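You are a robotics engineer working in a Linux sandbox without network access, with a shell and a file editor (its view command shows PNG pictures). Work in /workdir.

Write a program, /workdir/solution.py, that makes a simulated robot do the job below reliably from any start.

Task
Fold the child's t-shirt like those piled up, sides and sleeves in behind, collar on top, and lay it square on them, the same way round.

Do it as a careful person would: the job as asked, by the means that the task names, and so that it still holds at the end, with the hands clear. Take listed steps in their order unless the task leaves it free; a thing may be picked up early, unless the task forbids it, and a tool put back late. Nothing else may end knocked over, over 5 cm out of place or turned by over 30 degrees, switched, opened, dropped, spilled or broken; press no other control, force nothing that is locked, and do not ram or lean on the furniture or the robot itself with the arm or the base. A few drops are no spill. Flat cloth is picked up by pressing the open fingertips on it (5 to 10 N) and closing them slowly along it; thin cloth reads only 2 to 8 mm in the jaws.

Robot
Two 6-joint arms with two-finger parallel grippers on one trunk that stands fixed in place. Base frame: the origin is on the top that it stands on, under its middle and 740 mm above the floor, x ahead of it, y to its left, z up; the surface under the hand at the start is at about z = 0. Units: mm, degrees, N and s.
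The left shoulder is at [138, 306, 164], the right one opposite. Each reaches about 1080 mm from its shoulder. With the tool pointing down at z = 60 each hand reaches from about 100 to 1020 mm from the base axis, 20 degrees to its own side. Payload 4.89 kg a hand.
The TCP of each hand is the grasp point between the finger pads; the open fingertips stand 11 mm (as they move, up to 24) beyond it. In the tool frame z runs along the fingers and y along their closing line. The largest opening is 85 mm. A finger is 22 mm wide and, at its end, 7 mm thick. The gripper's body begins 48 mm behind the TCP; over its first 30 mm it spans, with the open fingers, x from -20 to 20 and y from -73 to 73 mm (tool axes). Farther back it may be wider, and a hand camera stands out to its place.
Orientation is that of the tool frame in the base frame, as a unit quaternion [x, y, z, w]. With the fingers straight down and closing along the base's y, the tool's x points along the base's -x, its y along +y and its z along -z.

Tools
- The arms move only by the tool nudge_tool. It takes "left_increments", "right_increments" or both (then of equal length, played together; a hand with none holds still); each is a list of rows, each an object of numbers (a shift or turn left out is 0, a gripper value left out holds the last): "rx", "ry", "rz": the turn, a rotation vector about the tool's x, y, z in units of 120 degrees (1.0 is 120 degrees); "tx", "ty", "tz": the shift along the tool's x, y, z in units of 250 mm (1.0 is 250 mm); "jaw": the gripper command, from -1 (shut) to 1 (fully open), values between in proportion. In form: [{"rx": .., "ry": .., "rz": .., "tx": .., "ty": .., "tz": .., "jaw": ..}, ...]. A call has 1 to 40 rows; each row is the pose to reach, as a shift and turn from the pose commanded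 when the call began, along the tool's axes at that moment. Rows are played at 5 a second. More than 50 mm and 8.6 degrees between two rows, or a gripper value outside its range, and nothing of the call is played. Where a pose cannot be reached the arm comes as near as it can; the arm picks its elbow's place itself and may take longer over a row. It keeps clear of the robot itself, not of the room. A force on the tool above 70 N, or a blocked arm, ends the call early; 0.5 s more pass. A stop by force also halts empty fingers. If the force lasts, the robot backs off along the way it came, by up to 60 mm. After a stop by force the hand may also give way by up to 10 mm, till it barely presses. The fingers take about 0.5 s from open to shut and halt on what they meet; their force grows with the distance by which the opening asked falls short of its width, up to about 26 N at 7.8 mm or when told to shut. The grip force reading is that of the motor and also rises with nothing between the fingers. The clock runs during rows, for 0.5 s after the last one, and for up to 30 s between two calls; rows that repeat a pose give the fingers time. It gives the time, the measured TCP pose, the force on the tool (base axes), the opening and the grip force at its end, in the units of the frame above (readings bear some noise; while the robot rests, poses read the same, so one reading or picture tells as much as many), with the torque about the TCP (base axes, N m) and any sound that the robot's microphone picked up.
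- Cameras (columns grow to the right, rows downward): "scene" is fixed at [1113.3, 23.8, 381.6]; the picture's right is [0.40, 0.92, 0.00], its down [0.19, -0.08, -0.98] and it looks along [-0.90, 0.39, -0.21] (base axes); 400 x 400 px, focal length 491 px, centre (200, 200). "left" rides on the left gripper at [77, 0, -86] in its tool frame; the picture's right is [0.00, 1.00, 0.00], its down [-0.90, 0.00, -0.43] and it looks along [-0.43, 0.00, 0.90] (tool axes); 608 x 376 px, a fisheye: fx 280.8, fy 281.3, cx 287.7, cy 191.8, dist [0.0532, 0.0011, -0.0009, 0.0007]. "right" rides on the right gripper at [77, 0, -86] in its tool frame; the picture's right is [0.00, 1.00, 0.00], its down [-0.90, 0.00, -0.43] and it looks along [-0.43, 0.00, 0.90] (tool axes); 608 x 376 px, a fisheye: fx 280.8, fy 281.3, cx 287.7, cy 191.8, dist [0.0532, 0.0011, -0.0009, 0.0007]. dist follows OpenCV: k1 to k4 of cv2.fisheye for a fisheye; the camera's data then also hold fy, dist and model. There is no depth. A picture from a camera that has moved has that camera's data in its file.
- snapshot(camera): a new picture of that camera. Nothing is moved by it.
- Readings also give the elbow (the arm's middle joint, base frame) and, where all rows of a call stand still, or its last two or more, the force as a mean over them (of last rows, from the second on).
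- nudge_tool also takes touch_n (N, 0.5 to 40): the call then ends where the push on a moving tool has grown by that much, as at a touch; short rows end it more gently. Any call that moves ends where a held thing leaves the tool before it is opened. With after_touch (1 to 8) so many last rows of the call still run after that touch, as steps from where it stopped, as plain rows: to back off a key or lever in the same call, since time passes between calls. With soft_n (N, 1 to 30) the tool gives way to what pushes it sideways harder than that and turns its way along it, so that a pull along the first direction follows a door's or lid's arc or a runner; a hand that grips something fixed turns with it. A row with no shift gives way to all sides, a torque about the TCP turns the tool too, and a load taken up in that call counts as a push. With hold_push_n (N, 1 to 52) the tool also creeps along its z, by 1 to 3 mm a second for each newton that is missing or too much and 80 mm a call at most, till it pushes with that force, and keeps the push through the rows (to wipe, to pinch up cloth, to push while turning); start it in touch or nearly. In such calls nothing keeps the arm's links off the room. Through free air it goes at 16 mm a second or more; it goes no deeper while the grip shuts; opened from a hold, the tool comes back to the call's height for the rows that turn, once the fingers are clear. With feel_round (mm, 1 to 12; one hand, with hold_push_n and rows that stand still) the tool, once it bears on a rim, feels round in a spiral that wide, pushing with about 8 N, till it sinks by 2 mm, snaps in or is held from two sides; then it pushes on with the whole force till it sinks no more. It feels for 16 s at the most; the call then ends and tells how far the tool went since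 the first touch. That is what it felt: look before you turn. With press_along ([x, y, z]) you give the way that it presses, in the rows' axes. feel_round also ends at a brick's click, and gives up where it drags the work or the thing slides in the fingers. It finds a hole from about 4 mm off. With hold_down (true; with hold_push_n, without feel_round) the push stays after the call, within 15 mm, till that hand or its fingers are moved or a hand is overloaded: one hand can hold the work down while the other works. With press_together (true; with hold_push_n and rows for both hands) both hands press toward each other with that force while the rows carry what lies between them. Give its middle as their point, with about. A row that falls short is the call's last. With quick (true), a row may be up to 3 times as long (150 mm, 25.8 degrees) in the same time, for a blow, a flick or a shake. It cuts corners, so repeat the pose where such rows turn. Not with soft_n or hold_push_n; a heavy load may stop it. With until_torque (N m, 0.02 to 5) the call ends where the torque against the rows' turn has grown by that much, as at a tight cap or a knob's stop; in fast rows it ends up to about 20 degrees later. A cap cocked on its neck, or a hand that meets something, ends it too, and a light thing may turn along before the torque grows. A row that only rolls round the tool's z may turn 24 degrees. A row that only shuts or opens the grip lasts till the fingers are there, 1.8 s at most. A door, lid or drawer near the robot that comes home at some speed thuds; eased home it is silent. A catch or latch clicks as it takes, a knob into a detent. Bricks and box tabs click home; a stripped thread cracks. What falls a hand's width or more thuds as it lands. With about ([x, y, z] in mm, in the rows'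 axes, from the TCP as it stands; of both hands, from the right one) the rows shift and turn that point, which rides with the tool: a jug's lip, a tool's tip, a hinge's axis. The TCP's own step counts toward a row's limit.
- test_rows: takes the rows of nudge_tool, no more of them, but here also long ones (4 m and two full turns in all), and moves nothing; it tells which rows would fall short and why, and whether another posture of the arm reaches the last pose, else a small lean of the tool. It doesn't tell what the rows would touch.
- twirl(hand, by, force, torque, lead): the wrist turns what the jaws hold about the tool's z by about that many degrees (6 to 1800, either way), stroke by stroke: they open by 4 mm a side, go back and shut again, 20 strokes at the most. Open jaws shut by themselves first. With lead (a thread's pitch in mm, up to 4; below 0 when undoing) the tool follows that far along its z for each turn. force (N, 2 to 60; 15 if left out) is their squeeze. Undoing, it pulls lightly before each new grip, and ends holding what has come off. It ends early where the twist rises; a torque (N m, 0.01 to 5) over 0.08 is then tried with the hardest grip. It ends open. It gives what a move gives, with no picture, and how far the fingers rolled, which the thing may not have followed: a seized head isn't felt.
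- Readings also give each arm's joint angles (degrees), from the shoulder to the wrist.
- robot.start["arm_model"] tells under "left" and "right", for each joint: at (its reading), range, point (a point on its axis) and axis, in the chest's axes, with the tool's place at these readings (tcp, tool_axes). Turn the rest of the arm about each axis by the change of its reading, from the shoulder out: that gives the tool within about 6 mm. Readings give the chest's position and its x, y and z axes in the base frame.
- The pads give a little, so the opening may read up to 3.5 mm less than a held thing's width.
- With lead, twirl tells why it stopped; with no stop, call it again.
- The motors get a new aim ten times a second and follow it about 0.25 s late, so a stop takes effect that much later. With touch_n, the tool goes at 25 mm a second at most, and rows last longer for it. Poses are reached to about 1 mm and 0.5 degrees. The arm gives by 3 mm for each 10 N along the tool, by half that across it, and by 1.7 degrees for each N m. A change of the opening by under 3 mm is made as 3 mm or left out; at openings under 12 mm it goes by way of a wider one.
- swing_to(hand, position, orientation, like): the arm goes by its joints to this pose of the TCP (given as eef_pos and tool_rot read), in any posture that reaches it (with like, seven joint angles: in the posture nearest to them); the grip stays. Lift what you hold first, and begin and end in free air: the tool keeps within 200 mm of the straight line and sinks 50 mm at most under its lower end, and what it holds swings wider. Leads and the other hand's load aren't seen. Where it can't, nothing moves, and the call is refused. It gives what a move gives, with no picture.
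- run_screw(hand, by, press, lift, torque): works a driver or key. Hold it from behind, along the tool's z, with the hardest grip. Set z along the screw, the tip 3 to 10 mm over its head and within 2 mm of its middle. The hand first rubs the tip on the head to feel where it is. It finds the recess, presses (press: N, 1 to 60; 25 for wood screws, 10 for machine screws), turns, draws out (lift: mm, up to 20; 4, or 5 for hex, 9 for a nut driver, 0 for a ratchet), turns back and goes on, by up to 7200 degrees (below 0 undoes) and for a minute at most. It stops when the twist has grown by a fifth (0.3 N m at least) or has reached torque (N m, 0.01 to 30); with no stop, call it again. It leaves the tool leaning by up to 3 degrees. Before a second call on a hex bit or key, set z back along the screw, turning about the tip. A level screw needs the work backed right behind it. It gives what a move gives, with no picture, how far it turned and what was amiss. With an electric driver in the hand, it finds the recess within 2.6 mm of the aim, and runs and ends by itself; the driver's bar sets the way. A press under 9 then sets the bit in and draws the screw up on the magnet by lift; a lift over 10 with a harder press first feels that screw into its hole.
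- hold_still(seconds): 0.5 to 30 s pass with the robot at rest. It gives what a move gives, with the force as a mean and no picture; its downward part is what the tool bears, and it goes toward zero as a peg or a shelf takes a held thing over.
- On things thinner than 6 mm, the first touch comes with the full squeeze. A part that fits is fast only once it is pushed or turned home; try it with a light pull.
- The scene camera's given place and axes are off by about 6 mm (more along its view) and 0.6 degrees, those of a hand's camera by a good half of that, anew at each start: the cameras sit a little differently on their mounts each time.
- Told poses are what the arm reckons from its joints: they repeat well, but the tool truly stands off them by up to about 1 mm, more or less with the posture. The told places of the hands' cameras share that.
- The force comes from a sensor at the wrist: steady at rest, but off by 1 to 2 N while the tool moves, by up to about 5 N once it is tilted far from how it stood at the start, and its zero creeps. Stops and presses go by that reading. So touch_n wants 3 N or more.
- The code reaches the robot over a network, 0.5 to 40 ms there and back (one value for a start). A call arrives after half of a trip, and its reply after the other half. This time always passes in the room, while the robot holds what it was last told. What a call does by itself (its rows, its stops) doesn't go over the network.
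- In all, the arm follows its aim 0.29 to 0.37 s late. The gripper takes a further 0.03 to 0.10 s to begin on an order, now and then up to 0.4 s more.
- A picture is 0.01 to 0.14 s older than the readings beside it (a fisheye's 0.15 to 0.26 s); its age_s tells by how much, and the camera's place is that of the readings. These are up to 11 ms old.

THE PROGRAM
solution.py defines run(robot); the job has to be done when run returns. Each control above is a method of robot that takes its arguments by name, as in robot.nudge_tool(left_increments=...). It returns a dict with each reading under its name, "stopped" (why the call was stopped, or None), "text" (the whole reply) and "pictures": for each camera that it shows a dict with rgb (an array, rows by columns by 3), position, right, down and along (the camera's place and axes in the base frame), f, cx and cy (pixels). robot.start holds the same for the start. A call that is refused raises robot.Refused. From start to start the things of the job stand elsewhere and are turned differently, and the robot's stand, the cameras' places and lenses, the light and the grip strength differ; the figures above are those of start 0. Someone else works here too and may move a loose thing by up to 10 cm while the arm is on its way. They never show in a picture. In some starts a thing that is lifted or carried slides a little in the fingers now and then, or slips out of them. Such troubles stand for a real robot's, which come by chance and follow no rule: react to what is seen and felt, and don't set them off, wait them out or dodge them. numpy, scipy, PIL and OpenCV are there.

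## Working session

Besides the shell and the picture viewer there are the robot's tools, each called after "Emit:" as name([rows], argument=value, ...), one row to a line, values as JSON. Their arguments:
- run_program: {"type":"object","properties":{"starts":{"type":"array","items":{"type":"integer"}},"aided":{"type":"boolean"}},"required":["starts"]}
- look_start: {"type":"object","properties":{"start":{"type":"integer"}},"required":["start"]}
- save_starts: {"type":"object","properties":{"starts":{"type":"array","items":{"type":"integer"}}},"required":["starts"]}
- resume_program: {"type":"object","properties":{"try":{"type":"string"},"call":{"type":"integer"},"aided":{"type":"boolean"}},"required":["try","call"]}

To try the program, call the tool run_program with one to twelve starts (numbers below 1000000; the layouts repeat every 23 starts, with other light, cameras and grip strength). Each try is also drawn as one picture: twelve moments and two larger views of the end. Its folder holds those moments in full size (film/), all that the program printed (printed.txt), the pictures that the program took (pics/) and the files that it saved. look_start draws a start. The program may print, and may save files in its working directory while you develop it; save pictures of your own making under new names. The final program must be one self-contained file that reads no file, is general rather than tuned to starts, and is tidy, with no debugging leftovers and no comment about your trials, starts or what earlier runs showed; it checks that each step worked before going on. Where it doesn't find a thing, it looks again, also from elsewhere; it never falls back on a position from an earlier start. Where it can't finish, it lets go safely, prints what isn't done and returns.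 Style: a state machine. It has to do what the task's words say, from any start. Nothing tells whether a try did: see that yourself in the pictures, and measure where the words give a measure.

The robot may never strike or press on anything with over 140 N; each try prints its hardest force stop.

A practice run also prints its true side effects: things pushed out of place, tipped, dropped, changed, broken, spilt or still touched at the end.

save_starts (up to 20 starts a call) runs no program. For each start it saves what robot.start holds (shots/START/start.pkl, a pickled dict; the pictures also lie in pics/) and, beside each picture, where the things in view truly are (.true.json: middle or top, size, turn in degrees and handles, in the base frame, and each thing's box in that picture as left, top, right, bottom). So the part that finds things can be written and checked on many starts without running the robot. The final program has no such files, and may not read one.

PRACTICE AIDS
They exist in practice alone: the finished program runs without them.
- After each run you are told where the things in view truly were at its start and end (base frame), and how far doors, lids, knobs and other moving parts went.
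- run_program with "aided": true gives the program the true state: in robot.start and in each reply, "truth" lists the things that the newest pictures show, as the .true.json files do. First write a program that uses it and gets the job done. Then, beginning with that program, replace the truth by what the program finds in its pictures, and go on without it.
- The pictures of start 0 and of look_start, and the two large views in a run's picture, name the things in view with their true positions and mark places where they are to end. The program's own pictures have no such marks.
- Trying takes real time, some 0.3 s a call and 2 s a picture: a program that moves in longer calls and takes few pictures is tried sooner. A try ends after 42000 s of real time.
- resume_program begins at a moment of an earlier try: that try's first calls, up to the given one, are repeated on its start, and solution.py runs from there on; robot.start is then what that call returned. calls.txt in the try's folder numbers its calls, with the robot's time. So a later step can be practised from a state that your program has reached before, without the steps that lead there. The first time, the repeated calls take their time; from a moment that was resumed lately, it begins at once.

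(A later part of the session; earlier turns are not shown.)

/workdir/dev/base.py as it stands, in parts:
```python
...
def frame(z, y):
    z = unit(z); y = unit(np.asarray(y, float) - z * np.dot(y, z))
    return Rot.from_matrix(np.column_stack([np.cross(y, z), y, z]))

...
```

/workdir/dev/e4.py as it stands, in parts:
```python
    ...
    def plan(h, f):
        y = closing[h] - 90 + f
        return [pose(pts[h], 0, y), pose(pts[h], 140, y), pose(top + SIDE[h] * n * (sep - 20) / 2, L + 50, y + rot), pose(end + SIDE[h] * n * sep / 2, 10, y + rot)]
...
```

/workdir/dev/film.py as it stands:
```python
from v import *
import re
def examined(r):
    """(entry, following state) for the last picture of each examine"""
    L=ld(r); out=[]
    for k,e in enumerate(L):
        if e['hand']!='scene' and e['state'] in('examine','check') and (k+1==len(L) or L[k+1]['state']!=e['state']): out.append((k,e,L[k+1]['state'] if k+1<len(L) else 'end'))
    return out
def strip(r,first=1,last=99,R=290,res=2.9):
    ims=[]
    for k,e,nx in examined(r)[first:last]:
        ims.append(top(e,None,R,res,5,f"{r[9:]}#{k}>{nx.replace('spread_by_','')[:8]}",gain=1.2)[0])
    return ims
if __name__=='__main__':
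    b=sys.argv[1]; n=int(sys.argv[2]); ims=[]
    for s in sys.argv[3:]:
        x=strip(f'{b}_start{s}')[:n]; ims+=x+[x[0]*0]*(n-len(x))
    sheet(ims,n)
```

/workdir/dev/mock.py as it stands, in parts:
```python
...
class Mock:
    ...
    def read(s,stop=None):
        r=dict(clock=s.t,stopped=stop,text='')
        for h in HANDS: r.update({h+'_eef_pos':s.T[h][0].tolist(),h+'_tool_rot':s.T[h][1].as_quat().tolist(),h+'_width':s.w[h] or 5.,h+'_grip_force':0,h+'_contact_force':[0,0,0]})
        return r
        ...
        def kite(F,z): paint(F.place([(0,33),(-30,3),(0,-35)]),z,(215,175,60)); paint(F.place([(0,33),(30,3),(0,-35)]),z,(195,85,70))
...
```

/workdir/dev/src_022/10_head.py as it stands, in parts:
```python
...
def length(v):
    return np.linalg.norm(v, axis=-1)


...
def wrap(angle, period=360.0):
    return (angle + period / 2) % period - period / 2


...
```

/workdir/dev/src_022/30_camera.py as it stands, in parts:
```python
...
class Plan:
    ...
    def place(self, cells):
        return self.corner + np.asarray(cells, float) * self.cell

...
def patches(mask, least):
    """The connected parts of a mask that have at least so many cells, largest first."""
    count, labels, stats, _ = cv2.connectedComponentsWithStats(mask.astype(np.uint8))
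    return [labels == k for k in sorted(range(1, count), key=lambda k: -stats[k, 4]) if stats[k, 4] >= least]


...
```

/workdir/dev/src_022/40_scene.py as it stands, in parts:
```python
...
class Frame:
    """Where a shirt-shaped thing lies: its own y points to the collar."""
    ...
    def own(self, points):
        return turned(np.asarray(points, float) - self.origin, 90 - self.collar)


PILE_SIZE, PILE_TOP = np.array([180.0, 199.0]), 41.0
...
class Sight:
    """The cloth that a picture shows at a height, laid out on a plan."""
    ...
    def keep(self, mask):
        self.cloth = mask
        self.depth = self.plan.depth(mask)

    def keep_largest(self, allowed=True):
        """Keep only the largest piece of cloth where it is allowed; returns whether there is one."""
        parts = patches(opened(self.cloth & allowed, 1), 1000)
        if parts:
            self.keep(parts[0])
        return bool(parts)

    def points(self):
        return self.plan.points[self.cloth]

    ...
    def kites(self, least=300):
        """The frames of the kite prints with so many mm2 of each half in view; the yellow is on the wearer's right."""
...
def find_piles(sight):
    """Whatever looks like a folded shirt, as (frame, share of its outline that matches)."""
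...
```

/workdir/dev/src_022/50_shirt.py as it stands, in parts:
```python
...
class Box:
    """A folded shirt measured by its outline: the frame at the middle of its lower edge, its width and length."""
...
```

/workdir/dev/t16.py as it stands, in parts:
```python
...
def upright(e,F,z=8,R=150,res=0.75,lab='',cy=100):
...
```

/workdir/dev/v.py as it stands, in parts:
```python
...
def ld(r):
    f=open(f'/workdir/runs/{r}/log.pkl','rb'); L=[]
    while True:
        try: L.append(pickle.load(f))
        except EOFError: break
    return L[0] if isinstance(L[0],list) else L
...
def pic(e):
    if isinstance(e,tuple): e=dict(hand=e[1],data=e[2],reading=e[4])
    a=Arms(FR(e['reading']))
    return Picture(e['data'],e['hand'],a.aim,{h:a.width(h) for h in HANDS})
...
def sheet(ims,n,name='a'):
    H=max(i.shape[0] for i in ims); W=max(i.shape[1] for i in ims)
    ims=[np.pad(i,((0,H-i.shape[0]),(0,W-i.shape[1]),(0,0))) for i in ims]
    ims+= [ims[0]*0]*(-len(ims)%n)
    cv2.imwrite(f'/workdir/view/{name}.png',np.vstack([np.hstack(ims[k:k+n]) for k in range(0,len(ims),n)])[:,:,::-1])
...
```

Emit:
run_program(starts=[347,350,351,354,355,356,357,358,360,362,366,379])

```text
start 347: the program ran to its end; ended at 226 s after 119 calls; force stops 0; side effects: none; picture: runs/022_start347/film.png
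truly, at the start (base frame, mm): small t-shirt middle [529.0, 561.0, 32.0], its own corners (two of the hem, then the upper outer ends) [[616.0, 509.0, 6.0], [566.0, 583.0, 2.0], [534.0, 663.0, 3.0], [483.0, 472.0, 1.0]], the middle of its top edge [436.0, 611.0, 9.0], 23% lying open; folded t-shirt middle [688.0, 343.0, 30.0], turned 53.0 degrees; folded t-shirt middle [687.0, 338.0, 10.0], turned 52.0 degrees
truly, at the end (base frame, mm): small t-shirt middle [680.0, 349.0, 53.0], its own corners (two of the hem, then the upper outer ends) [[588.0, 382.0, 47.0], [623.0, 423.0, 65.0], [629.0, 372.0, 46.0], [646.0, 397.0, 61.0]], the middle of its top edge [617.0, 415.0, 63.0], 27% lying open
done: the shirt lies folded on the pile
survey draw_out ends corner cuffs hem tuck tuck fold_in_half stack check pat_square check pat_square check t=226

start 350: the program ran to its end; ended at 261 s after 120 calls; force stops 0; side effects: none; picture: runs/022_start350/film.png
truly, at the start (base frame, mm): small t-shirt middle [522.0, -255.0, 32.0], its own corners (two of the hem, then the upper outer ends) [[447.0, -323.0, 6.0], [532.0, -296.0, 2.0], [618.0, -290.0, 3.0], [450.0, -184.0, 1.0]], the middle of its top edge [597.0, -180.0, 9.0], 23% lying open; folded t-shirt middle [330.0, -500.0, 30.0], turned -48.0 degrees; folded t-shirt middle [326.0, -500.0, 10.0], turned -49.0 degrees
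truly, at the end (base frame, mm): small t-shirt middle [329.0, -499.0, 52.0], its own corners (two of the hem, then the upper outer ends) [[350.0, -391.0, 61.0], [436.0, -484.0, 49.0], [343.0, -453.0, 46.0], [356.0, -456.0, 50.0]], the middle of its top edge [408.0, -441.0, 43.0], 29% lying open; folded t-shirt middle [330.0, -500.0, 30.0], turned -48.0 degrees; folded t-shirt middle [326.0, -500.0, 10.0], turned -49.0 degrees
done: the shirt lies folded on the pile
survey draw_out ends cuffs hem tuck tuck fold_in_half stack check pat_square check pat_square check t=260

start 351: the program ran to its end; ended at 253 s after 116 calls; force stops 0; side effects: none; picture: runs/022_start351/film.png
truly, at the start (base frame, mm): small t-shirt middle [623.0, -423.0, 32.0], its own corners (two of the hem, then the upper outer ends) [[554.0, -498.0, 6.0], [636.0, -464.0, 2.0], [721.0, -449.0, 3.0], [544.0, -360.0, 1.0]], the middle of its top edge [690.0, -342.0, 9.0], 23% lying open; folded t-shirt middle [397.0, -633.0, 30.0], turned -46.0 degrees; folded t-shirt middle [393.0, -634.0, 10.0], turned -48.0 degrees
truly, at the end (base frame, mm): small t-shirt middle [393.0, -644.0, 53.0], its own corners (two of the hem, then the upper outer ends) [[405.0, -586.0, 49.0], [484.0, -631.0, 48.0], [445.0, -598.0, 42.0], [451.0, -608.0, 52.0]], the middle of its top edge [472.0, -567.0, 43.0], 31% lying open; folded t-shirt middle [395.0, -632.0, 30.0], turned -45.0 degrees; folded t-shirt middle [393.0, -634.0, 10.0], turned -48.0 degrees
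stack: the left hand fell short
done: the shirt lies folded on the pile
survey draw_out ends cuffs hem tuck tuck fold_in_half stack recover check pat_square check t=253

start 354: the program ran to its end; ended at 249 s after 115 calls; force stops 0; side effects: none; picture: runs/022_start354/film.png
truly, at the start (base frame, mm): small t-shirt middle [602.0, -412.0, 32.0], its own corners (two of the hem, then the upper outer ends) [[556.0, -503.0, 6.0], [626.0, -448.0, 2.0], [703.0, -410.0, 3.0], [509.0, -373.0, 1.0]], the middle of its top edge [644.0, -315.0, 9.0], 23% lying open; folded t-shirt middle [404.0, -604.0, 30.0], turned -44.0 degrees; folded t-shirt middle [401.0, -604.0, 10.0], turned -46.0 degrees
truly, at the end (base frame, mm): small t-shirt middle [404.0, -619.0, 54.0], its own corners (two of the hem, then the upper outer ends) [[425.0, -549.0, 52.0], [488.0, -597.0, 49.0], [438.0, -574.0, 47.0], [440.0, -577.0, 64.0]], the middle of its top edge [480.0, -552.0, 42.0], 30% lying open; folded t-shirt middle [404.0, -604.0, 30.0], turned -44.0 degrees; folded t-shirt middle [401.0, -604.0, 10.0], turned -46.0 degrees
done: the shirt lies folded on the pile
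survey draw_out ends cuffs hem tuck tuck fold_in_half stack check pat_square check t=248

start 355: the program ran to its end; ended at 224 s after 119 calls; force stops 0; side effects: none; picture: runs/022_start355/film.png
truly, at the start (base frame, mm): small t-shirt middle [468.0, 515.0, 32.0], its own corners (two of the hem, then the upper outer ends) [[541.0, 444.0, 6.0], [509.0, 527.0, 2.0], [497.0, 613.0, 3.0], [403.0, 439.0, 1.0]], the middle of its top edge [389.0, 585.0, 9.0], 23% lying open; folded t-shirt middle [706.0, 284.0, 30.0], turned 55.0 degrees; folded t-shirt middle [705.0, 279.0, 10.0], turned 53.0 degrees
truly, at the end (base frame, mm): small t-shirt middle [712.0, 295.0, 54.0], its own corners (two of the hem, then the upper outer ends) [[614.0, 299.0, 43.0], [670.0, 367.0, 63.0], [660.0, 343.0, 49.0], [686.0, 343.0, 69.0]], the middle of its top edge [649.0, 358.0, 42.0], 29% lying open
done: the shirt lies folded on the pile
survey draw_out ends corner cuffs hem tuck tuck fold_in_half stack check pat_square check pat_square check t=224

start 356: the program ran to its end; ended at 337 s after 133 calls; force stops 0; side effects: none; picture: runs/022_start356/film.png
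truly, at the start (base frame, mm): small t-shirt middle [189.0, 210.0, 32.0], its own corners (two of the hem, then the upper outer ends) [[270.0, 149.0, 6.0], [228.0, 228.0, 2.0], [205.0, 311.0, 3.0], [134.0, 126.0, 1.0]], the middle of its top edge [102.0, 270.0, 9.0], 23% lying open; folded t-shirt middle [385.0, 43.0, 30.0], turned 26.0 degrees; folded t-shirt middle [388.0, 38.0, 10.0], turned 25.0 degrees
truly, at the end (base frame, mm): small t-shirt middle [392.0, 41.0, 53.0], its own corners (two of the hem, then the upper outer ends) [[298.0, 71.0, 48.0], [408.0, 129.0, 46.0], [355.0, 83.0, 51.0], [363.0, 107.0, 48.0]], the middle of its top edge [365.0, 143.0, 42.0], 31% lying open
done: the shirt lies folded on the pile
survey draw_out ends cuffs hem tuck tuck fold_in_half stack check pat_square check pat_square check t=337

start 357: the program ran to its end; ended at 295 s after 136 calls; force stops 0; side effects: none; picture: runs/022_start357/film.png
truly, at the start (base frame, mm): small t-shirt middle [556.0, -315.0, 32.0], its own corners (two of the hem, then the upper outer ends) [[505.0, -403.0, 6.0], [578.0, -352.0, 2.0], [657.0, -319.0, 3.0], [465.0, -271.0, 1.0]], the middle of its top edge [604.0, -221.0, 9.0], 23% lying open; folded t-shirt middle [328.0, -486.0, 30.0], turned -46.0 degrees; folded t-shirt middle [325.0, -487.0, 10.0], turned -47.0 degrees
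truly, at the end (base frame, mm): small t-shirt middle [325.0, -486.0, 51.0], its own corners (two of the hem, then the upper outer ends) [[356.0, -388.0, 51.0], [409.0, -440.0, 50.0], [350.0, -443.0, 46.0], [356.0, -461.0, 52.0]], the middle of its top edge [399.0, -431.0, 52.0], 30% lying open; folded t-shirt middle [328.0, -486.0, 30.0], turned -46.0 degrees; folded t-shirt middle [325.0, -487.0, 10.0], turned -47.0 degrees
stack: the left hand holds too little cloth
done: the shirt lies folded on the pile
survey draw_out ends cuffs hem tuck tuck fold_in_half stack recover stack check pat_square check pat_square check t=295

start 358: the program ran to its end; ended at 322 s after 122 calls; force stops 0; side effects: none; picture: runs/022_start358/film.png
truly, at the start (base frame, mm): small t-shirt middle [208.0, 184.0, 32.0], its own corners (two of the hem, then the upper outer ends) [[297.0, 136.0, 6.0], [244.0, 207.0, 2.0], [208.0, 286.0, 3.0], [166.0, 92.0, 1.0]], the middle of its top edge [112.0, 229.0, 9.0], 23% lying open; folded t-shirt middle [420.0, 58.0, 30.0], turned 47.0 degrees; folded t-shirt middle [420.0, 55.0, 10.0], turned 46.0 degrees
truly, at the end (base frame, mm): small t-shirt middle [412.0, 68.0, 54.0], its own corners (two of the hem, then the upper outer ends) [[305.0, 87.0, 44.0], [370.0, 136.0, 49.0], [363.0, 73.0, 49.0], [387.0, 114.0, 67.0]], the middle of its top edge [361.0, 145.0, 39.0], 28% lying open
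done: the shirt lies folded on the pile
survey draw_out ends cuffs hem tuck tuck fold_in_half stack check pat_square check t=322

start 360: the program ran to its end; ended at 268 s after 129 calls; force stops 0; side effects: none; picture: runs/022_start360/film.png
truly, at the start (base frame, mm): small t-shirt middle [618.0, -416.0, 32.0], its own corners (two of the hem, then the upper outer ends) [[556.0, -496.0, 6.0], [635.0, -455.0, 2.0], [718.0, -432.0, 3.0], [534.0, -360.0, 1.0]], the middle of its top edge [677.0, -328.0, 9.0], 23% lying open; folded t-shirt middle [392.0, -604.0, 30.0], turned -61.0 degrees; folded t-shirt middle [387.0, -606.0, 10.0], turned -63.0 degrees
truly, at the end (base frame, mm): small t-shirt middle [384.0, -607.0, 53.0], its own corners (two of the hem, then the upper outer ends) [[415.0, -543.0, 51.0], [470.0, -618.0, 48.0], [437.0, -573.0, 47.0], [425.0, -569.0, 54.0]], the middle of its top edge [474.0, -553.0, 42.0], 32% lying open; folded t-shirt middle [392.0, -604.0, 30.0], turned -61.0 degrees; folded t-shirt middle [387.0, -606.0, 10.0], turned -63.0 degrees
done: the shirt lies folded on the pile
survey draw_out ends cuffs hem tuck tuck fold_in_half stack check pat_square check pat_square check pat_square check t=268

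start 362: the program ran to its end; ended at 244 s after 116 calls; force stops 0; side effects: none; picture: runs/022_start362/film.png
truly, at the start (base frame, mm): small t-shirt middle [515.0, -282.0, 32.0], its own corners (two of the hem, then the upper outer ends) [[448.0, -358.0, 6.0], [530.0, -322.0, 2.0], [614.0, -306.0, 3.0], [436.0, -220.0, 1.0]], the middle of its top edge [581.0, -199.0, 9.0], 23% lying open; folded t-shirt middle [285.0, -494.0, 30.0], turned -53.0 degrees; folded t-shirt middle [281.0, -496.0, 10.0], turned -54.0 degrees
truly, at the end (base frame, mm): small t-shirt middle [286.0, -489.0, 54.0], its own corners (two of the hem, then the upper outer ends) [[313.0, -413.0, 48.0], [373.0, -478.0, 49.0], [319.0, -467.0, 60.0], [350.0, -455.0, 57.0]], the middle of its top edge [369.0, -437.0, 35.0], 29% lying open; folded t-shirt middle [285.0, -494.0, 30.0], turned -53.0 degrees; folded t-shirt middle [281.0, -496.0, 10.0], turned -54.0 degrees
done: the shirt lies folded on the pile
survey draw_out ends cuffs hem tuck tuck fold_in_half stack check pat_square check t=244

start 366: the program ran to its end; ended at 231 s after 112 calls; force stops 0; side effects: none; picture: runs/022_start366/film.png
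truly, at the start (base frame, mm): small t-shirt middle [601.0, -324.0, 32.0], its own corners (two of the hem, then the upper outer ends) [[557.0, -415.0, 6.0], [626.0, -359.0, 2.0], [703.0, -320.0, 3.0], [508.0, -286.0, 1.0]], the middle of its top edge [642.0, -226.0, 9.0], 23% lying open; folded t-shirt middle [388.0, -528.0, 30.0], turned -29.0 degrees; folded t-shirt middle [382.0, -528.0, 10.0], turned -30.0 degrees
truly, at the end (base frame, mm): small t-shirt middle [381.0, -529.0, 52.0], its own corners (two of the hem, then the upper outer ends) [[384.0, -436.0, 50.0], [455.0, -481.0, 49.0], [373.0, -490.0, 46.0], [421.0, -485.0, 53.0]], the middle of its top edge [439.0, -444.0, 41.0], 30% lying open; folded t-shirt middle [388.0, -528.0, 30.0], turned -29.0 degrees; folded t-shirt middle [382.0, -528.0, 10.0], turned -30.0 degrees
done: the shirt lies folded on the pile
survey draw_out ends cuffs hem tuck tuck fold_in_half stack check pat_square check t=231

start 379: the program ran to its end; ended at 340 s after 144 calls; force stops 0; side effects: none; picture: runs/022_start379/film.png
truly, at the start (base frame, mm): small t-shirt middle [189.0, 210.0, 32.0], its own corners (two of the hem, then the upper outer ends) [[270.0, 149.0, 6.0], [228.0, 228.0, 2.0], [205.0, 311.0, 3.0], [134.0, 126.0, 1.0]], the middle of its top edge [102.0, 270.0, 9.0], 23% lying open; folded t-shirt middle [385.0, 43.0, 30.0], turned 26.0 degrees; folded t-shirt middle [388.0, 38.0, 10.0], turned 25.0 degrees
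truly, at the end (base frame, mm): small t-shirt middle [382.0, 40.0, 53.0], its own corners (two of the hem, then the upper outer ends) [[281.0, 90.0, 44.0], [404.0, 129.0, 61.0], [361.0, 88.0, 48.0], [382.0, 80.0, 59.0]], the middle of its top edge [344.0, 124.0, 44.0], 29% lying open
done: the shirt lies folded on the pile
survey draw_out ends cuffs hem unroll_hem tuck tuck fold_in_half stack check pat_square check pat_square check t=340
```

```bash
cd /workdir; cp -r src dev/src_022; rm -f view/a.png; cd dev; cat > fin2.py <<'EOF'
from v import *
from t16 import upright
def pile_of(L):
    """pile frame as measured in the last stack look"""
    for e in L[::-1]:
        if e['state']=='stack' and e['hand']!='scene' and e['data']['position'][2]>380:
            S=Sight(pic(e),(450,0),800,PILE_TOP-5); P=[p for p in find_piles(S) if p[1]>.7 and length(p[0].origin-e['where'])>120]
            if P:
                F=min(P,key=lambda p:length(p[0].origin-e['data']['position'][:2]))[0]
                return find_piles(Sight(pic(e),F.origin,260,PILE_TOP-5))[0][0]
ims=[]
for s in sys.argv[2:]:
    r=f'{sys.argv[1]}_start{s}'; L=ld(r); E=[e for e in L if e['state']=='check' and e['hand']!='scene']
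    if not E: continue
    e=E[-1]; F=pile_of(L); R=140; res=.7
    im=upright(e,F,57,R,res,s,0)
    def q(p): return (int((p[0]+R)/res),int((R-p[1])/res))
    cv2.rectangle(im,q((-90,99.5)),q((90,-99.5)),(255,255,0),1)
    ims.append(im)
    S=Sight(pic(e),F.origin,260,57); S.keep_largest(); Q=F.own(S.points()); K=S.kites()[0]; B=Box(S,K)
    print(s,'pile',F.origin.round(),round(F.collar),'beyond (l,b,r,t)',np.r_[-Q.min(0)-PILE_SIZE/2,Q.max(0)-PILE_SIZE/2].round().astype(int).tolist(),'size',np.ptp(Q,axis=0).round()+2,'base %.0f kite %.0f exc %.0f lack %.0f turn %.0f'%(B.base,B.kite[0],B.excess,B.lack,wrap(B.frame.collar-F.collar)))
sheet(ims,4)
EOF
OMP_NUM_THREADS=1 python fin2.py 022 347 350 351 354 355 356 357 358 360 362 366 379
```

```text
347 pile [683. 344.] 142 beyond (l,b,r,t) [0, -9, -1, 9] size [181. 201.] base 158 kite 10 exc 7 lack 6 turn -1
350 pile [ 334. -500.] 42 beyond (l,b,r,t) [9, -3, 5, 6] size [196. 203.] base 171 kite 7 exc 6 lack 7 turn -1
351 pile [ 397. -641.] 44 beyond (l,b,r,t) [2, 4, 5, 8] size [189. 213.] base 169 kite -2 exc 3 lack 11 turn 3
354 pile [ 401. -613.] 46 beyond (l,b,r,t) [-3, 8, 13, -1] size [193. 208.] base 173 kite 8 exc 5 lack 7 turn -1
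355 pile [709. 285.] 145 beyond (l,b,r,t) [-4, -1, 4, 9] size [183. 209.] base 164 kite 5 exc 4 lack 6 turn -1
356 pile [388.  44.] 117 beyond (l,b,r,t) [4, 0, 7, 1] size [193. 201.] base 168 kite 14 exc 5 lack 10 turn 2
357 pile [ 325. -484.] 45 beyond (l,b,r,t) [7, -5, 3, -1] size [192. 195.] base 170 kite 7 exc 5 lack 8 turn -0
358 pile [414.  58.] 136 beyond (l,b,r,t) [-3, -10, 1, 13] size [181. 204.] base 162 kite 14 exc 3 lack 7 turn -1
360 pile [ 390. -606.] 29 beyond (l,b,r,t) [19, 7, 0, 8] size [202. 216.] base 169 kite 2 exc 11 lack 10 turn 2
362 pile [ 287. -491.] 37 beyond (l,b,r,t) [3, -7, 1, 8] size [185. 202.] base 164 kite 8 exc 6 lack 8 turn 0
366 pile [ 388. -523.] 61 beyond (l,b,r,t) [14, 0, -5, 4] size [192. 205.] base 173 kite 6 exc 6 lack 5 turn 1
379 pile [ 196. -172.] -37 beyond (l,b,r,t) [272, 2, -256, 21] size [198. 223.] base 136 kite 7 exc 17 lack 14 turn 151
```

View /workdir/view/a.png

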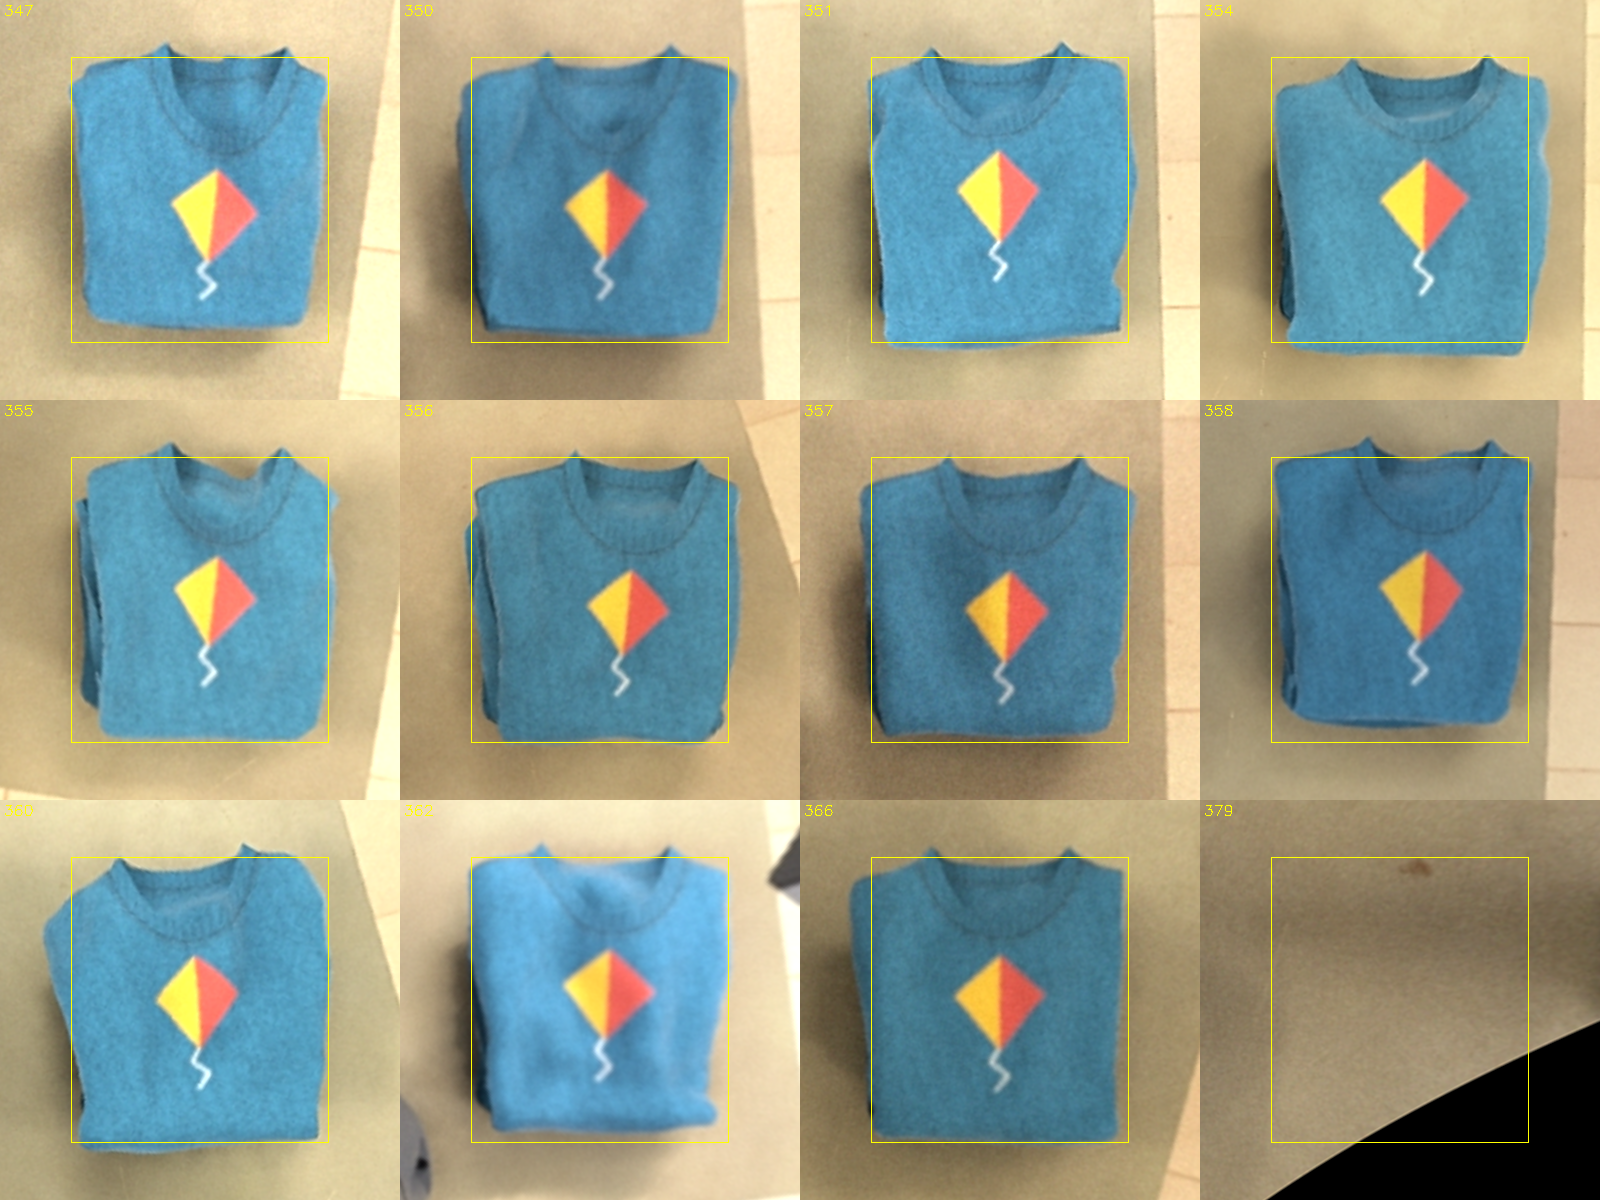

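```bash
cd /workdir/dev; python - <<'EOF'
s=open('fin2.py').read()
s=s.replace("def pile_of(L):","def pile_of(L,near):").replace("length(p[0].origin-e['where'])>120","length(p[0].origin-near)<60").replace("F=pile_of(L);","import re; m=re.search(r'pile \\(array\\(\\[ *(-?[\\d.]+), *(-?[\\d.]+)',open(f'/workdir/runs/{r}/dev.txt').read()); F=pile_of(L,np.array([float(m[1]),float(m[2])]));")
open('fin2.py','w').write(s)
EOF
rm -f ../view/a.png; OMP_NUM_THREADS=1 python fin2.py 022 379; OMP_NUM_THREADS=1 python t33.py 022 | sed 's/edge before.*got/got/' | cut -c1-170; OMP_NUM_THREADS=1 python t36.py 022
```

```text
379 pile [ 196. -172.] -37 beyond (l,b,r,t) [272, 2, -256, 21] size [198. 223.] base 136 kite 7 exc 17 lack 14 turn 151
022_start347 tuck_side 0 side 1 | cmd [79, 80, 81, 82] got [84, 70, 74, 78] other [141, 145, 184, 168] turn -3 shift [14. -4.]
022_start347 tuck_side 1 side -1 | cmd [76, 78, 79, 80] got [102, 88, 86, 88] other [67, 69, 76, 78] turn 4 shift [-4.  3.]
022_start350 tuck_side 0 side 1 | cmd [84, 82, 82, 81] got [91, 78, 81, 84] other [137, 142, 182, 162] turn -1 shift [16. -0.]
022_start350 tuck_side 1 side -1 | cmd [73, 77, 79, 81] got [107, 87, 84, 85] other [69, 74, 81, 85] turn 3 shift [ 1. -1.]
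022_start351 tuck_side 0 side 1 | cmd [80, 81, 82, 82] got [86, 76, 82, 84] other [139, 139, 194, 167] turn -4 shift [15.  7.]
022_start351 tuck_side 1 side -1 | cmd [73, 77, 79, 80] got [90, 79, 83, 85] other [77, 78, 82, 82] turn 4 shift [-8.  3.]
022_start354 tuck_side 0 side 1 | cmd [83, 82, 81, 81] got [74, 65, 71, 75] other [145, 145, 191, 170] turn -1 shift [14.  4.]
022_start354 tuck_side 1 side -1 | cmd [79, 79, 79, 79] got [95, 92, 96, 100] other [81, 73, 73, 74] turn -2 shift [-2.  1.]
022_start355 tuck_side 0 side 1 | cmd [80, 80, 81, 81] got [86, 78, 77, 80] other [137, 139, 197, 168] turn -1 shift [20. -4.]
022_start355 tuck_side 1 side -1 | cmd [72, 77, 79, 80] got [98, 74, 72, 73] other [66, 76, 81, 85] turn 5 shift [-11.   4.]
022_start356 tuck_side 0 side 1 | cmd [87, 83, 81, 80] got [91, 72, 74, 74] other [135, 141, 214, 175] turn -1 shift [14.  2.]
022_start357 tuck_side 0 side 1 | cmd [78, 80, 81, 82] got [96, 78, 83, 84] other [130, 137, 182, 160] turn -3 shift [14.  0.]
022_start357 tuck_side 1 side -1 | cmd [65, 74, 80, 82] got [70, 78, 87, 93] other [86, 81, 79, 79] turn 0 shift [5. 0.]
022_start358 tuck_side 0 side 1 | cmd [83, 81, 80, 80] got [105, 81, 76, 76] other [118, 136, 187, 162] turn 0 shift [6. 4.]
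022_start358 tuck_side 1 side -1 | cmd [53, 69, 79, 82] got [89, 81, 84, 83] other [73, 74, 77, 78] turn 9 shift [-14.   4.]
022_start360 tuck_side 0 side 1 | cmd [71, 77, 81, 82] got [76, 73, 83, 86] other [150, 146, 212, 172] turn -4 shift [16.  4.]
022_start360 tuck_side 1 side -1 | cmd [85, 82, 80, 79] got [87, 86, 92, 95] other [79, 80, 80, 82] turn -2 shift [2. 3.]
022_start362 tuck_side 0 side 1 | cmd [84, 82, 81, 80] got [72, 65, 73, 78] other [152, 149, 199, 179] turn 3 shift [13.  4.]
022_start362 tuck_side 1 side -1 | cmd [90, 84, 80, 78] got [85, 79, 81, 83] other [76, 76, 78, 77] turn -1 shift [-11.  -0.]
022_start366 tuck_side 0 side 1 | cmd [90, 85, 82, 80] got [95, 76, 75, 81] other [137, 142, 202, 179] turn 1 shift [11.  3.]
022_start366 tuck_side 1 side -1 | cmd [73, 77, 79, 80] got [89, 84, 87, 90] other [88, 80, 82, 82] turn 0 shift [-12.   3.]
022_start379 tuck_side 0 side -1 | cmd [72, 76, 79, 80] got [98, 75, 75, 76] other [66, 82, 88, 88] turn 2 shift [-12.   1.]
022_start347 stroke 25.0 landed [1. 3.] turn -2 len 202.0 197.0 base 158.0 159.0 kite [8.0, 87.0] [7.0, 81.0] flare [40.0, 27.0, 22.0] exc 7.0 lack 6.0 w 168.0
022_start350 stroke 25.0 landed [-6.  1.] turn -2 len 207.0 203.0 base 167.0 171.0 kite [2.0, 96.0] [7.0, 87.0] flare [41.0, 27.0, 25.0] exc 6.0 lack 7.0 w 184.0
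022_start354 stroke 25.0 landed [  9. -11.] turn -2 len 206.0 208.0 base 168.0 172.0 kite [11.0, 101.0] [6.0, 105.0] flare [30.0, 20.0] exc 5.0 lack 7.0 w 184.0
022_start355 stroke 25.0 landed [4. 5.] turn 2 len 217.0 208.0 base 151.0 157.0 kite [-3.0, 106.0] [0.0, 99.0] flare [57.0, 22.0, 18.0] exc 4.0 lack 6.0 w 174.0
022_start356 stroke 25.0 landed [1. 3.] turn -6 len 213.0 200.0 base 159.0 171.0 kite [16.0, 104.0] [19.0, 91.0] flare [35.0, 24.0, 25.0] exc 6.0 lack 10.0 w 183.0
022_start357 stroke 25.0 landed [-1. -6.] turn 1 len 191.0 192.0 base 160.0 169.0 kite [5.0, 91.0] [7.0, 84.0] flare [35.0, 24.0, 21.0] exc 5.0 lack 8.0 w 180.0
022_start358 stroke 25.0 landed [-1.  8.] turn -2 len 204.0 200.0 base 150.0 162.0 kite [10.0, 94.0] [14.0, 92.0] flare [31.0, 19.0] exc 4.0 lack 7.0 w 174.0
022_start360 stroke 25.0 landed [-1. -3.] turn 1 len 211.0 213.0 base 167.0 169.0 kite [6.0, 101.0] [1.0, 103.0] flare [41.0, 35.0, 34.0, 31.0] exc 11.0 lack 10.0 w 185.0
022_start362 stroke 8 landed [1. 3.] turn 2 len 204.0 202.0 base 154.0 160.0 kite [3.0, 99.0] [8.0, 96.0] flare [34.0, 21.0] exc 6.0 lack 8.0 w 174.0
022_start366 stroke 25.0 landed [-5. -5.] turn 0 len 204.0 205.0 base 168.0 173.0 kite [6.0, 99.0] [6.0, 99.0] flare [25.0, 18.0] exc 7.0 lack 5.0 w 180.0
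022_start379 stroke 25.0 landed [-8. -1.] turn -1 len 206.0 199.0 base 164.0 168.0 kite [-4.0, 110.0] [-3.0, 92.0] flare [37.0, 25.0, 20.0] exc 4.0 lack 8.0 w 181.0
```

View /workdir/view/a.png

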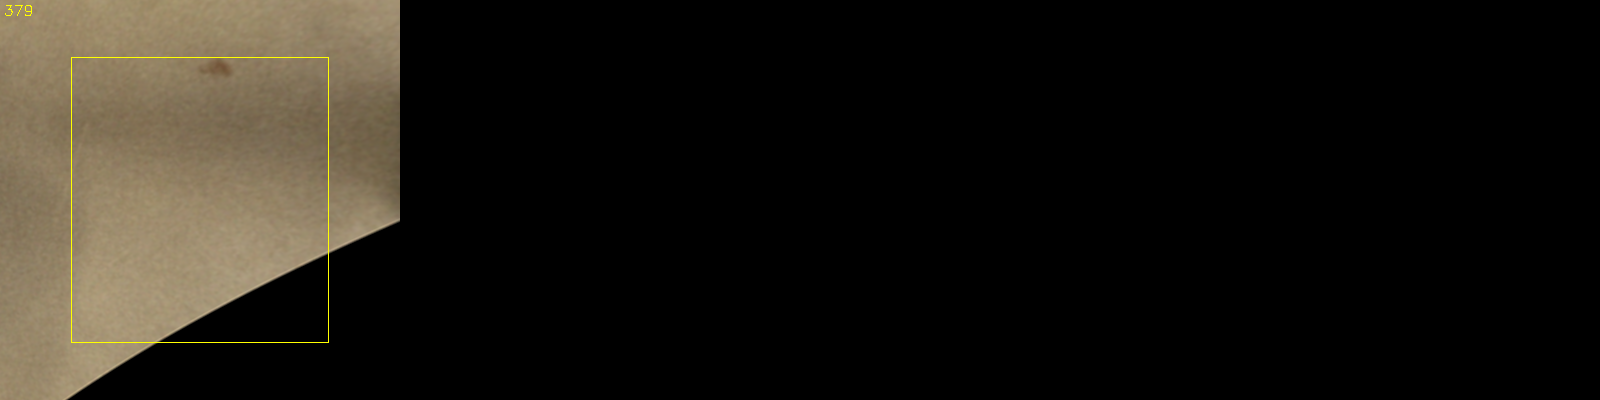

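View /workdir/runs/022_start360/film.png

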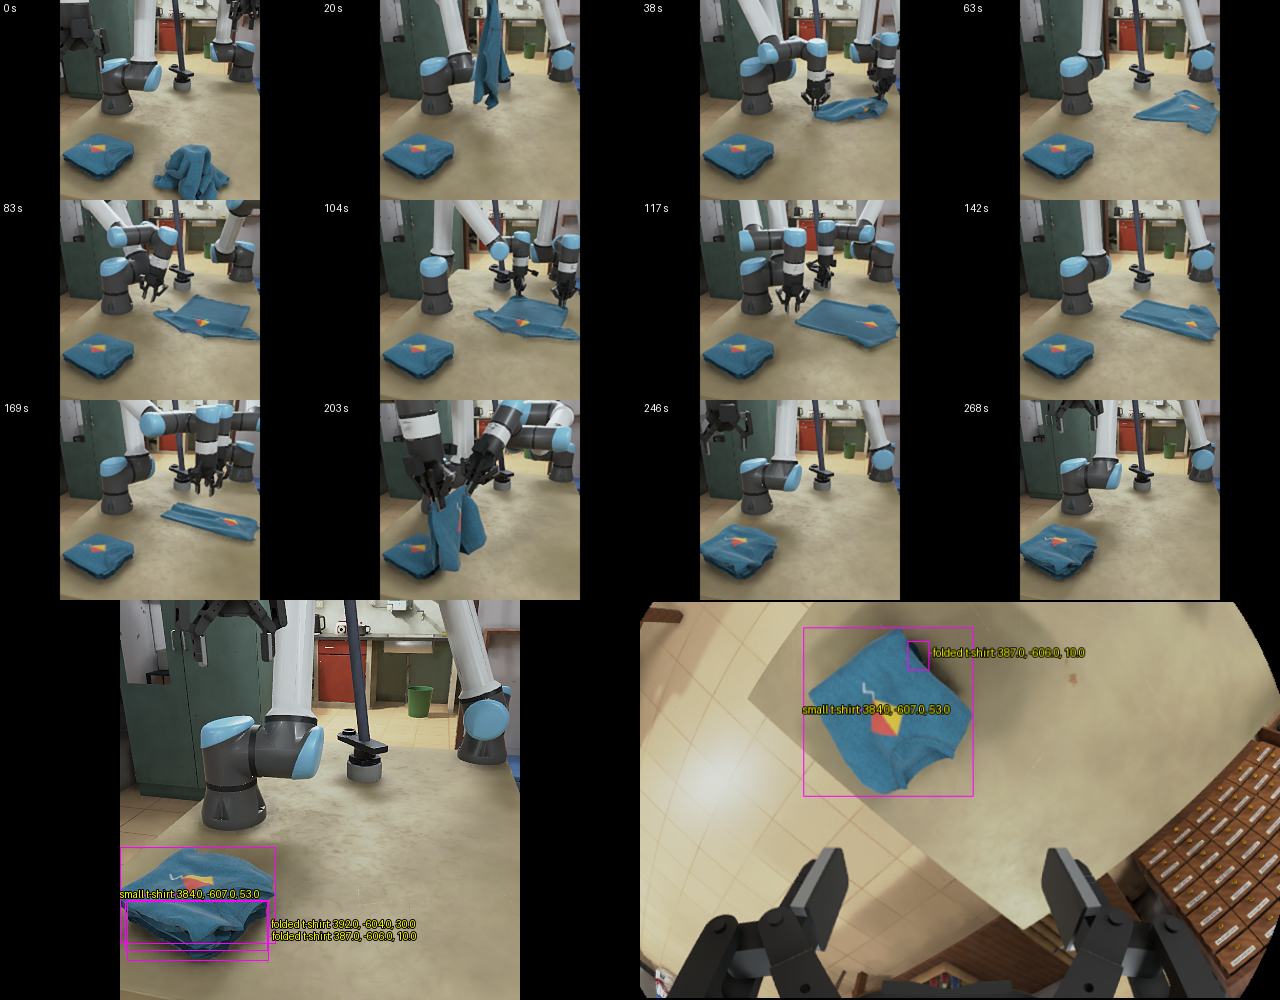

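```bash
cd /workdir/dev; sed -i 's/return find_piles(Sight(pic(e),F.origin,260,PILE_TOP-5))\[0\]\[0\]/return min(find_piles(Sight(pic(e),F.origin,260,PILE_TOP-5)),key=lambda p:length(p[0].origin-near))[0]/' fin2.py; rm -f ../view/a.png; OMP_NUM_THREADS=1 python fin2.py 022 379; cd ../runs; grep -B9 -A8 SETBACK 022_start351/dev.txt | sed 's/real=[0-9]* //' | cut -c1-330; echo; grep -B6 -A22 SETBACK 022_start357/dev.txt | sed 's/real=[0-9]* //' | cut -c1-250
```

```text
379 pile [381.  42.] 116 beyond (l,b,r,t) [4, 0, 3, 0] size [189. 201.] base 169 kite -3 exc 4 lack 8 turn -2
91 snap#17 right None
move -66  [ 325. -709.] 44 {'left': ([245.0, -96.0], [-25.0, -15.0, 7.0], [302.0, -643.0, 56.0, -47.0, 2.0, 56.0], 8), 'right': ([360.0, -149.0], [-25.0, 16.0, -7.0], [391.0, -736.0, 56.0, -46.0, 27.0, 37.0], 8)}
94 t=207.6 rows=16 |l [228, -116, 152] w45.5 g0 F[-1.1, 0.3, 0.2] |r [356, -172, 152] w45.2 g0 F[0.5, 0.1, 0.6] 
95 snap#18 left None
96 t=211.1 rows=14 |l [237, -95, 38] w6.3 g8 F[0.3, 0.3, 0.1] |r [366, -152, 39] w6.3 g10 F[0.0, 0.6, 0.1] 
97 t=217.3 rows=26 |l [454, -481, 254] w5.9 g8 F[-0.1, 1.0, -0.2] |r [546, -590, 259] w6.3 g10 F[-0.5, 1.2, 0.1] 
98 t=220.6 rows=13 |l [299, -625, 71] w5.9 g7 F[0.9, 0.9, 4.1] |r [398, -722, 74] w5.0 g21 F[2.3, 1.5, 3.2] 
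99 t=222.6 rows=8 |l [285, -634, 91] w30.0 g0 F[-0.5, 1.0, 0.8] |r [383, -734, 105] w30.0 g0 F[1.0, 0.1, 1.1] 
TEXT [[302.0, -643.0, 56.0, -47.0, 2.0, 56.0], [391.0, -736.0, 56.0, -46.0, 27.0, 37.0]]  left hand out of reach, approached as far as the arm can: row 7 (row 7: the arm would meet the robot's body; short by 15.0 mm and 0.0 degrees) right_eef_pos: [383.4, -734.5, 104.6] right_tool_rot: [0.362, 0.846, -0.382, -0.088] right_contac
SETBACK the left hand fell short
== recover
100 t=224.3 rows=5 |l [286, -634, 140] w45.2 g0 F[-1.0, 0.8, 0.5] |r [384, -734, 154] w44.9 g0 F[1.4, 0.1, 0.8] 
102 t=225.7 rows=3 |l [345, -581, 144] w45.2 g0 F[-1.4, 1.2, 1.7] |r [402, -780, 162] w44.9 g0 F[0.4, 0.3, 1.6] 
cpu 0.1
== examine
cpu 0.0
== check
104 t=232.6 rows=31 |l [402, 521, 400] w45.2 g0 F[-0.1, 0.7, 0.1] |r [387, -642, 354] w84.8 g0 F[0.3, 0.7, 0.8] 

90 t=202.2 rows=12 |l [399, 519, 406] w85.0 g0 F[0.2, -0.3, 0.5] |r [313, -477, 354] w85.0 g0 F[0.7, 0.1, -0.2] 
91 snap#17 right None
move -26  [ 258. -546.] 44 {'left': ([304.0, -79.0], [-0.0, -17.0, 0.0], [241.0, -487.0, 56.0, -44.0, 34.0, 20.0], 25.0), 'right': ([410.0, -79.0], [-0.0, 8.0, -0.0], [316.0, -564.0, 56.0, -49.0, 47.0, 0.0], 25.0)}
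94 t=208.0 rows=15 |l [299, -101, 153] w45.1 g0 F[0.0, -0.3, 1.2] |r [412, -102, 155] w45.1 g0 F[0.2, -0.4, -0.1] 
95 snap#18 left None
96 t=211.6 rows=14 |l [298, -78, 40] w3.8 g27 F[0.4, -0.7, 0.4] |r [412, -80, 40] w5.6 g4 F[0.3, -0.1, -0.5] 
SETBACK the left hand holds too little cloth
== recover
97 t=213.3 rows=5 |l [299, -78, 90] w45.5 g0 F[-0.2, -0.8, 0.9] |r [412, -80, 90] w44.8 g0 F[0.0, 0.3, -0.7] 
99 t=215.8 rows=3 |l [239, -81, 135] w45.5 g0 F[0.5, -0.1, -0.1] |r [445, -74, 130] w44.8 g0 F[-0.1, 0.2, -0.1] 
cpu 0.1
== examine
101 t=219.7 rows=16 |l [399, 520, 406] w45.5 g0 F[-0.3, -0.5, -0.2] |r [341, -17, 504] w84.7 g0 F[-0.5, 0.1, -0.6] 
102 snap#19 right None
Box {'frame': ([353.0, -94.0], 89.0), 'width': 176.0, 'base': 160.0, 'length': 191.0, 'kite': [5.0, 91.0], 'flare': 36.0, 'excess': 12.0, 'lack': 6.0} 
cpu 0.2
== stack
104 t=222.8 rows=11 |l [399, 520, 407] w45.5 g0 F[-0.1, -0.7, -0.1] |r [314, -476, 354] w84.7 g0 F[0.0, 0.7, 0.2] 
105 snap#20 right None
move -26  [ 262. -545.] 44 {'left': ([301.0, -59.0], [-1.0, -21.0, 0.0], [246.0, -487.0, 56.0, -46.0, 33.0, 21.0], 25.0), 'right': ([405.0, -61.0], [-1.0, 6.0, -0.0], [320.0, -563.0, 56.0, -43.0, 42.0, -2.0], 25.0)}
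108 t=227.9 rows=15 |l [294, -80, 152] w45.5 g0 F[0.2, -0.7, 0.7] |r [406, -83, 154] w44.8 g0 F[0.0, -0.4, 0.1] 
109 snap#21 left None
110 t=231.5 rows=14 |l [295, -58, 40] w6.3 g21 F[0.4, -0.5, 0.4] |r [406, -61, 39] w6.6 g16 F[-0.4, -0.4, 0.2] 
111 t=237.0 rows=24 |l [386, -342, 233] w6.3 g20 F[0.4, -0.5, -0.2] |r [451, -441, 234] w6.3 g17 F[-1.0, 0.6, 0.0] 
112 t=240.2 rows=12 |l [262, -477, 75] w6.3 g20 F[1.3, 0.4, 2.1] |r [336, -563, 76] w6.3 g16 F[2.2, 4.5, 6.5] 
113 t=242.6 rows=8 |l [235, -505, 133] w30.4 g0 F[-0.1, 0.5, -0.9] |r [309, -592, 136] w30.4 g0 F[0.7, 0.7, -1.0] 
cpu 1.7
== check
115 t=250.0 rows=29 |l [400, 520, 407] w30.4 g0 F[0.4, -0.7, 0.3] |r [314, -485, 354] w85.0 g0 F[0.0, 0.4, -0.5] 
```

View /workdir/view/a.png

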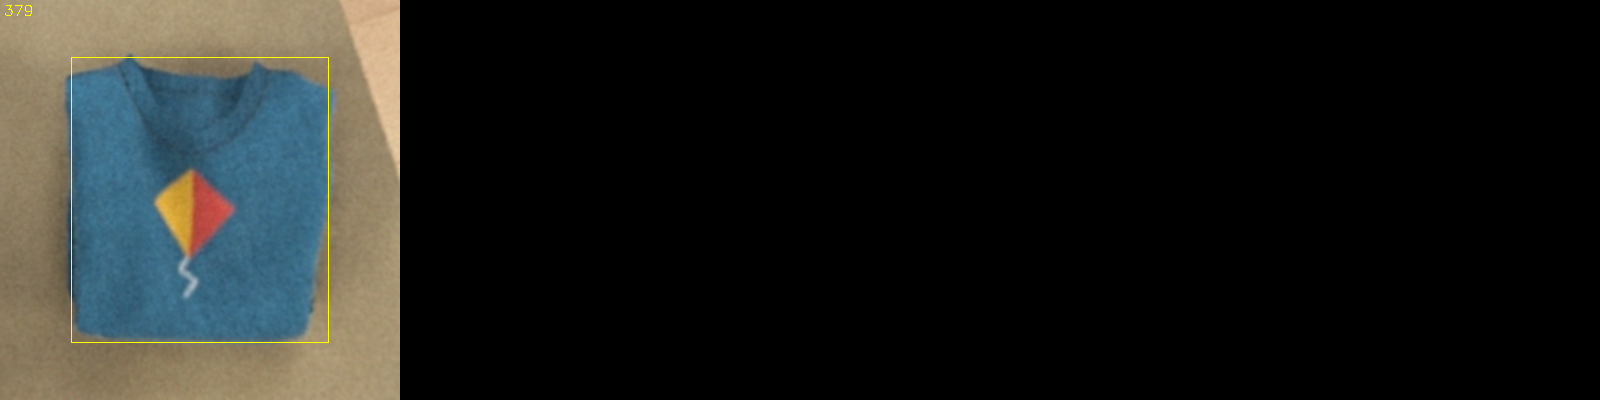

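```bash
cd /workdir/dev; cat > t37.py <<'EOF'
from v import *
from t16 import upright
import re
ims=[]
for s in sys.argv[2:]:
    r=f'{sys.argv[1]}_start{s}'; L=ld(r); T=open(f'/workdir/runs/{r}/dev.txt').read()
    m=re.search(r'pile \(array\(\[ *(-?[\d.]+), *(-?[\d.]+) *\]\), (-?\d+)',T); F=Frame((float(m[1]),float(m[2])),float(m[3]))
    k=max(i for i,e in enumerate(L) if e['state']=='examine'); e=L[k]
    S=Sight(pic(e),e['where'],260,14); S.keep(min(patches(S.cloth,1000),key=lambda m:length(S.plan.points[m]-e['where']).min())); B=Box(S,S.kites()[0])
    row=[upright(e,Frame(B.frame.place((0,100)),B.frame.collar),14,140,.8,s+' table',0)]
    row+=[upright(e,F,57,140,.8,s,0) for e in L if e['state']=='check' and e['hand']!='scene'][:4]
    ims+=row+[row[0]*0]*(5-len(row))
sheet(ims,5)
EOF
rm -f ../view/a.png; OMP_NUM_THREADS=1 python t37.py 022 360 350 355; ls ../runs/022_start360/pics | head -4; ls ../runs/022_start360/pics | wc -l; ls ../runs/022_start360/film; grep -A4 "== pat" ../runs/022_start360/dev.txt | cut -c1-160 | head -12
```

```text
000_left.json
000_left.png
000_right.json
000_right.png
54
00_0s.png
01_20s.png
02_38s.png
03_63s.png
04_83s.png
05_104s.png
06_117s.png
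07_142s.png
08_169s.png
09_203s.png
10_246s.png
11_268s.png
== pat_square
107 t=221.1 real=3540 rows=23 |l [374, -458, 155] w0.0 g32 F[0.3, -0.1, 0.4] |r [500, -694, 154] w0.0 g29 F[0.1, 0.0, 0.3] 
108 t=224.8 real=3579 rows=15 |l [375, -457, 133] w0.0 g32 F[0.7, 0.1, -0.5] |r [500, -694, 127] w0.0 g30 F[0.4, 0.6, -0.1] 
cpu 0.7
== check
--
== pat_square
114 t=236.6 real=3613 rows=23 |l [371, -459, 154] w0.0 g33 F[0.7, -0.1, 0.3] |r [497, -696, 153] w0.0 g32 F[-0.3, -0.2, 0.6] 
115 t=240.7 real=3646 rows=17 |l [372, -459, 133] w0.0 g33 F[0.8, 0.0, -0.1] |r [497, -696, 128] w0.0 g32 F[1.3, 0.0, -0.2] 
cpu 0.7
== check
--
```

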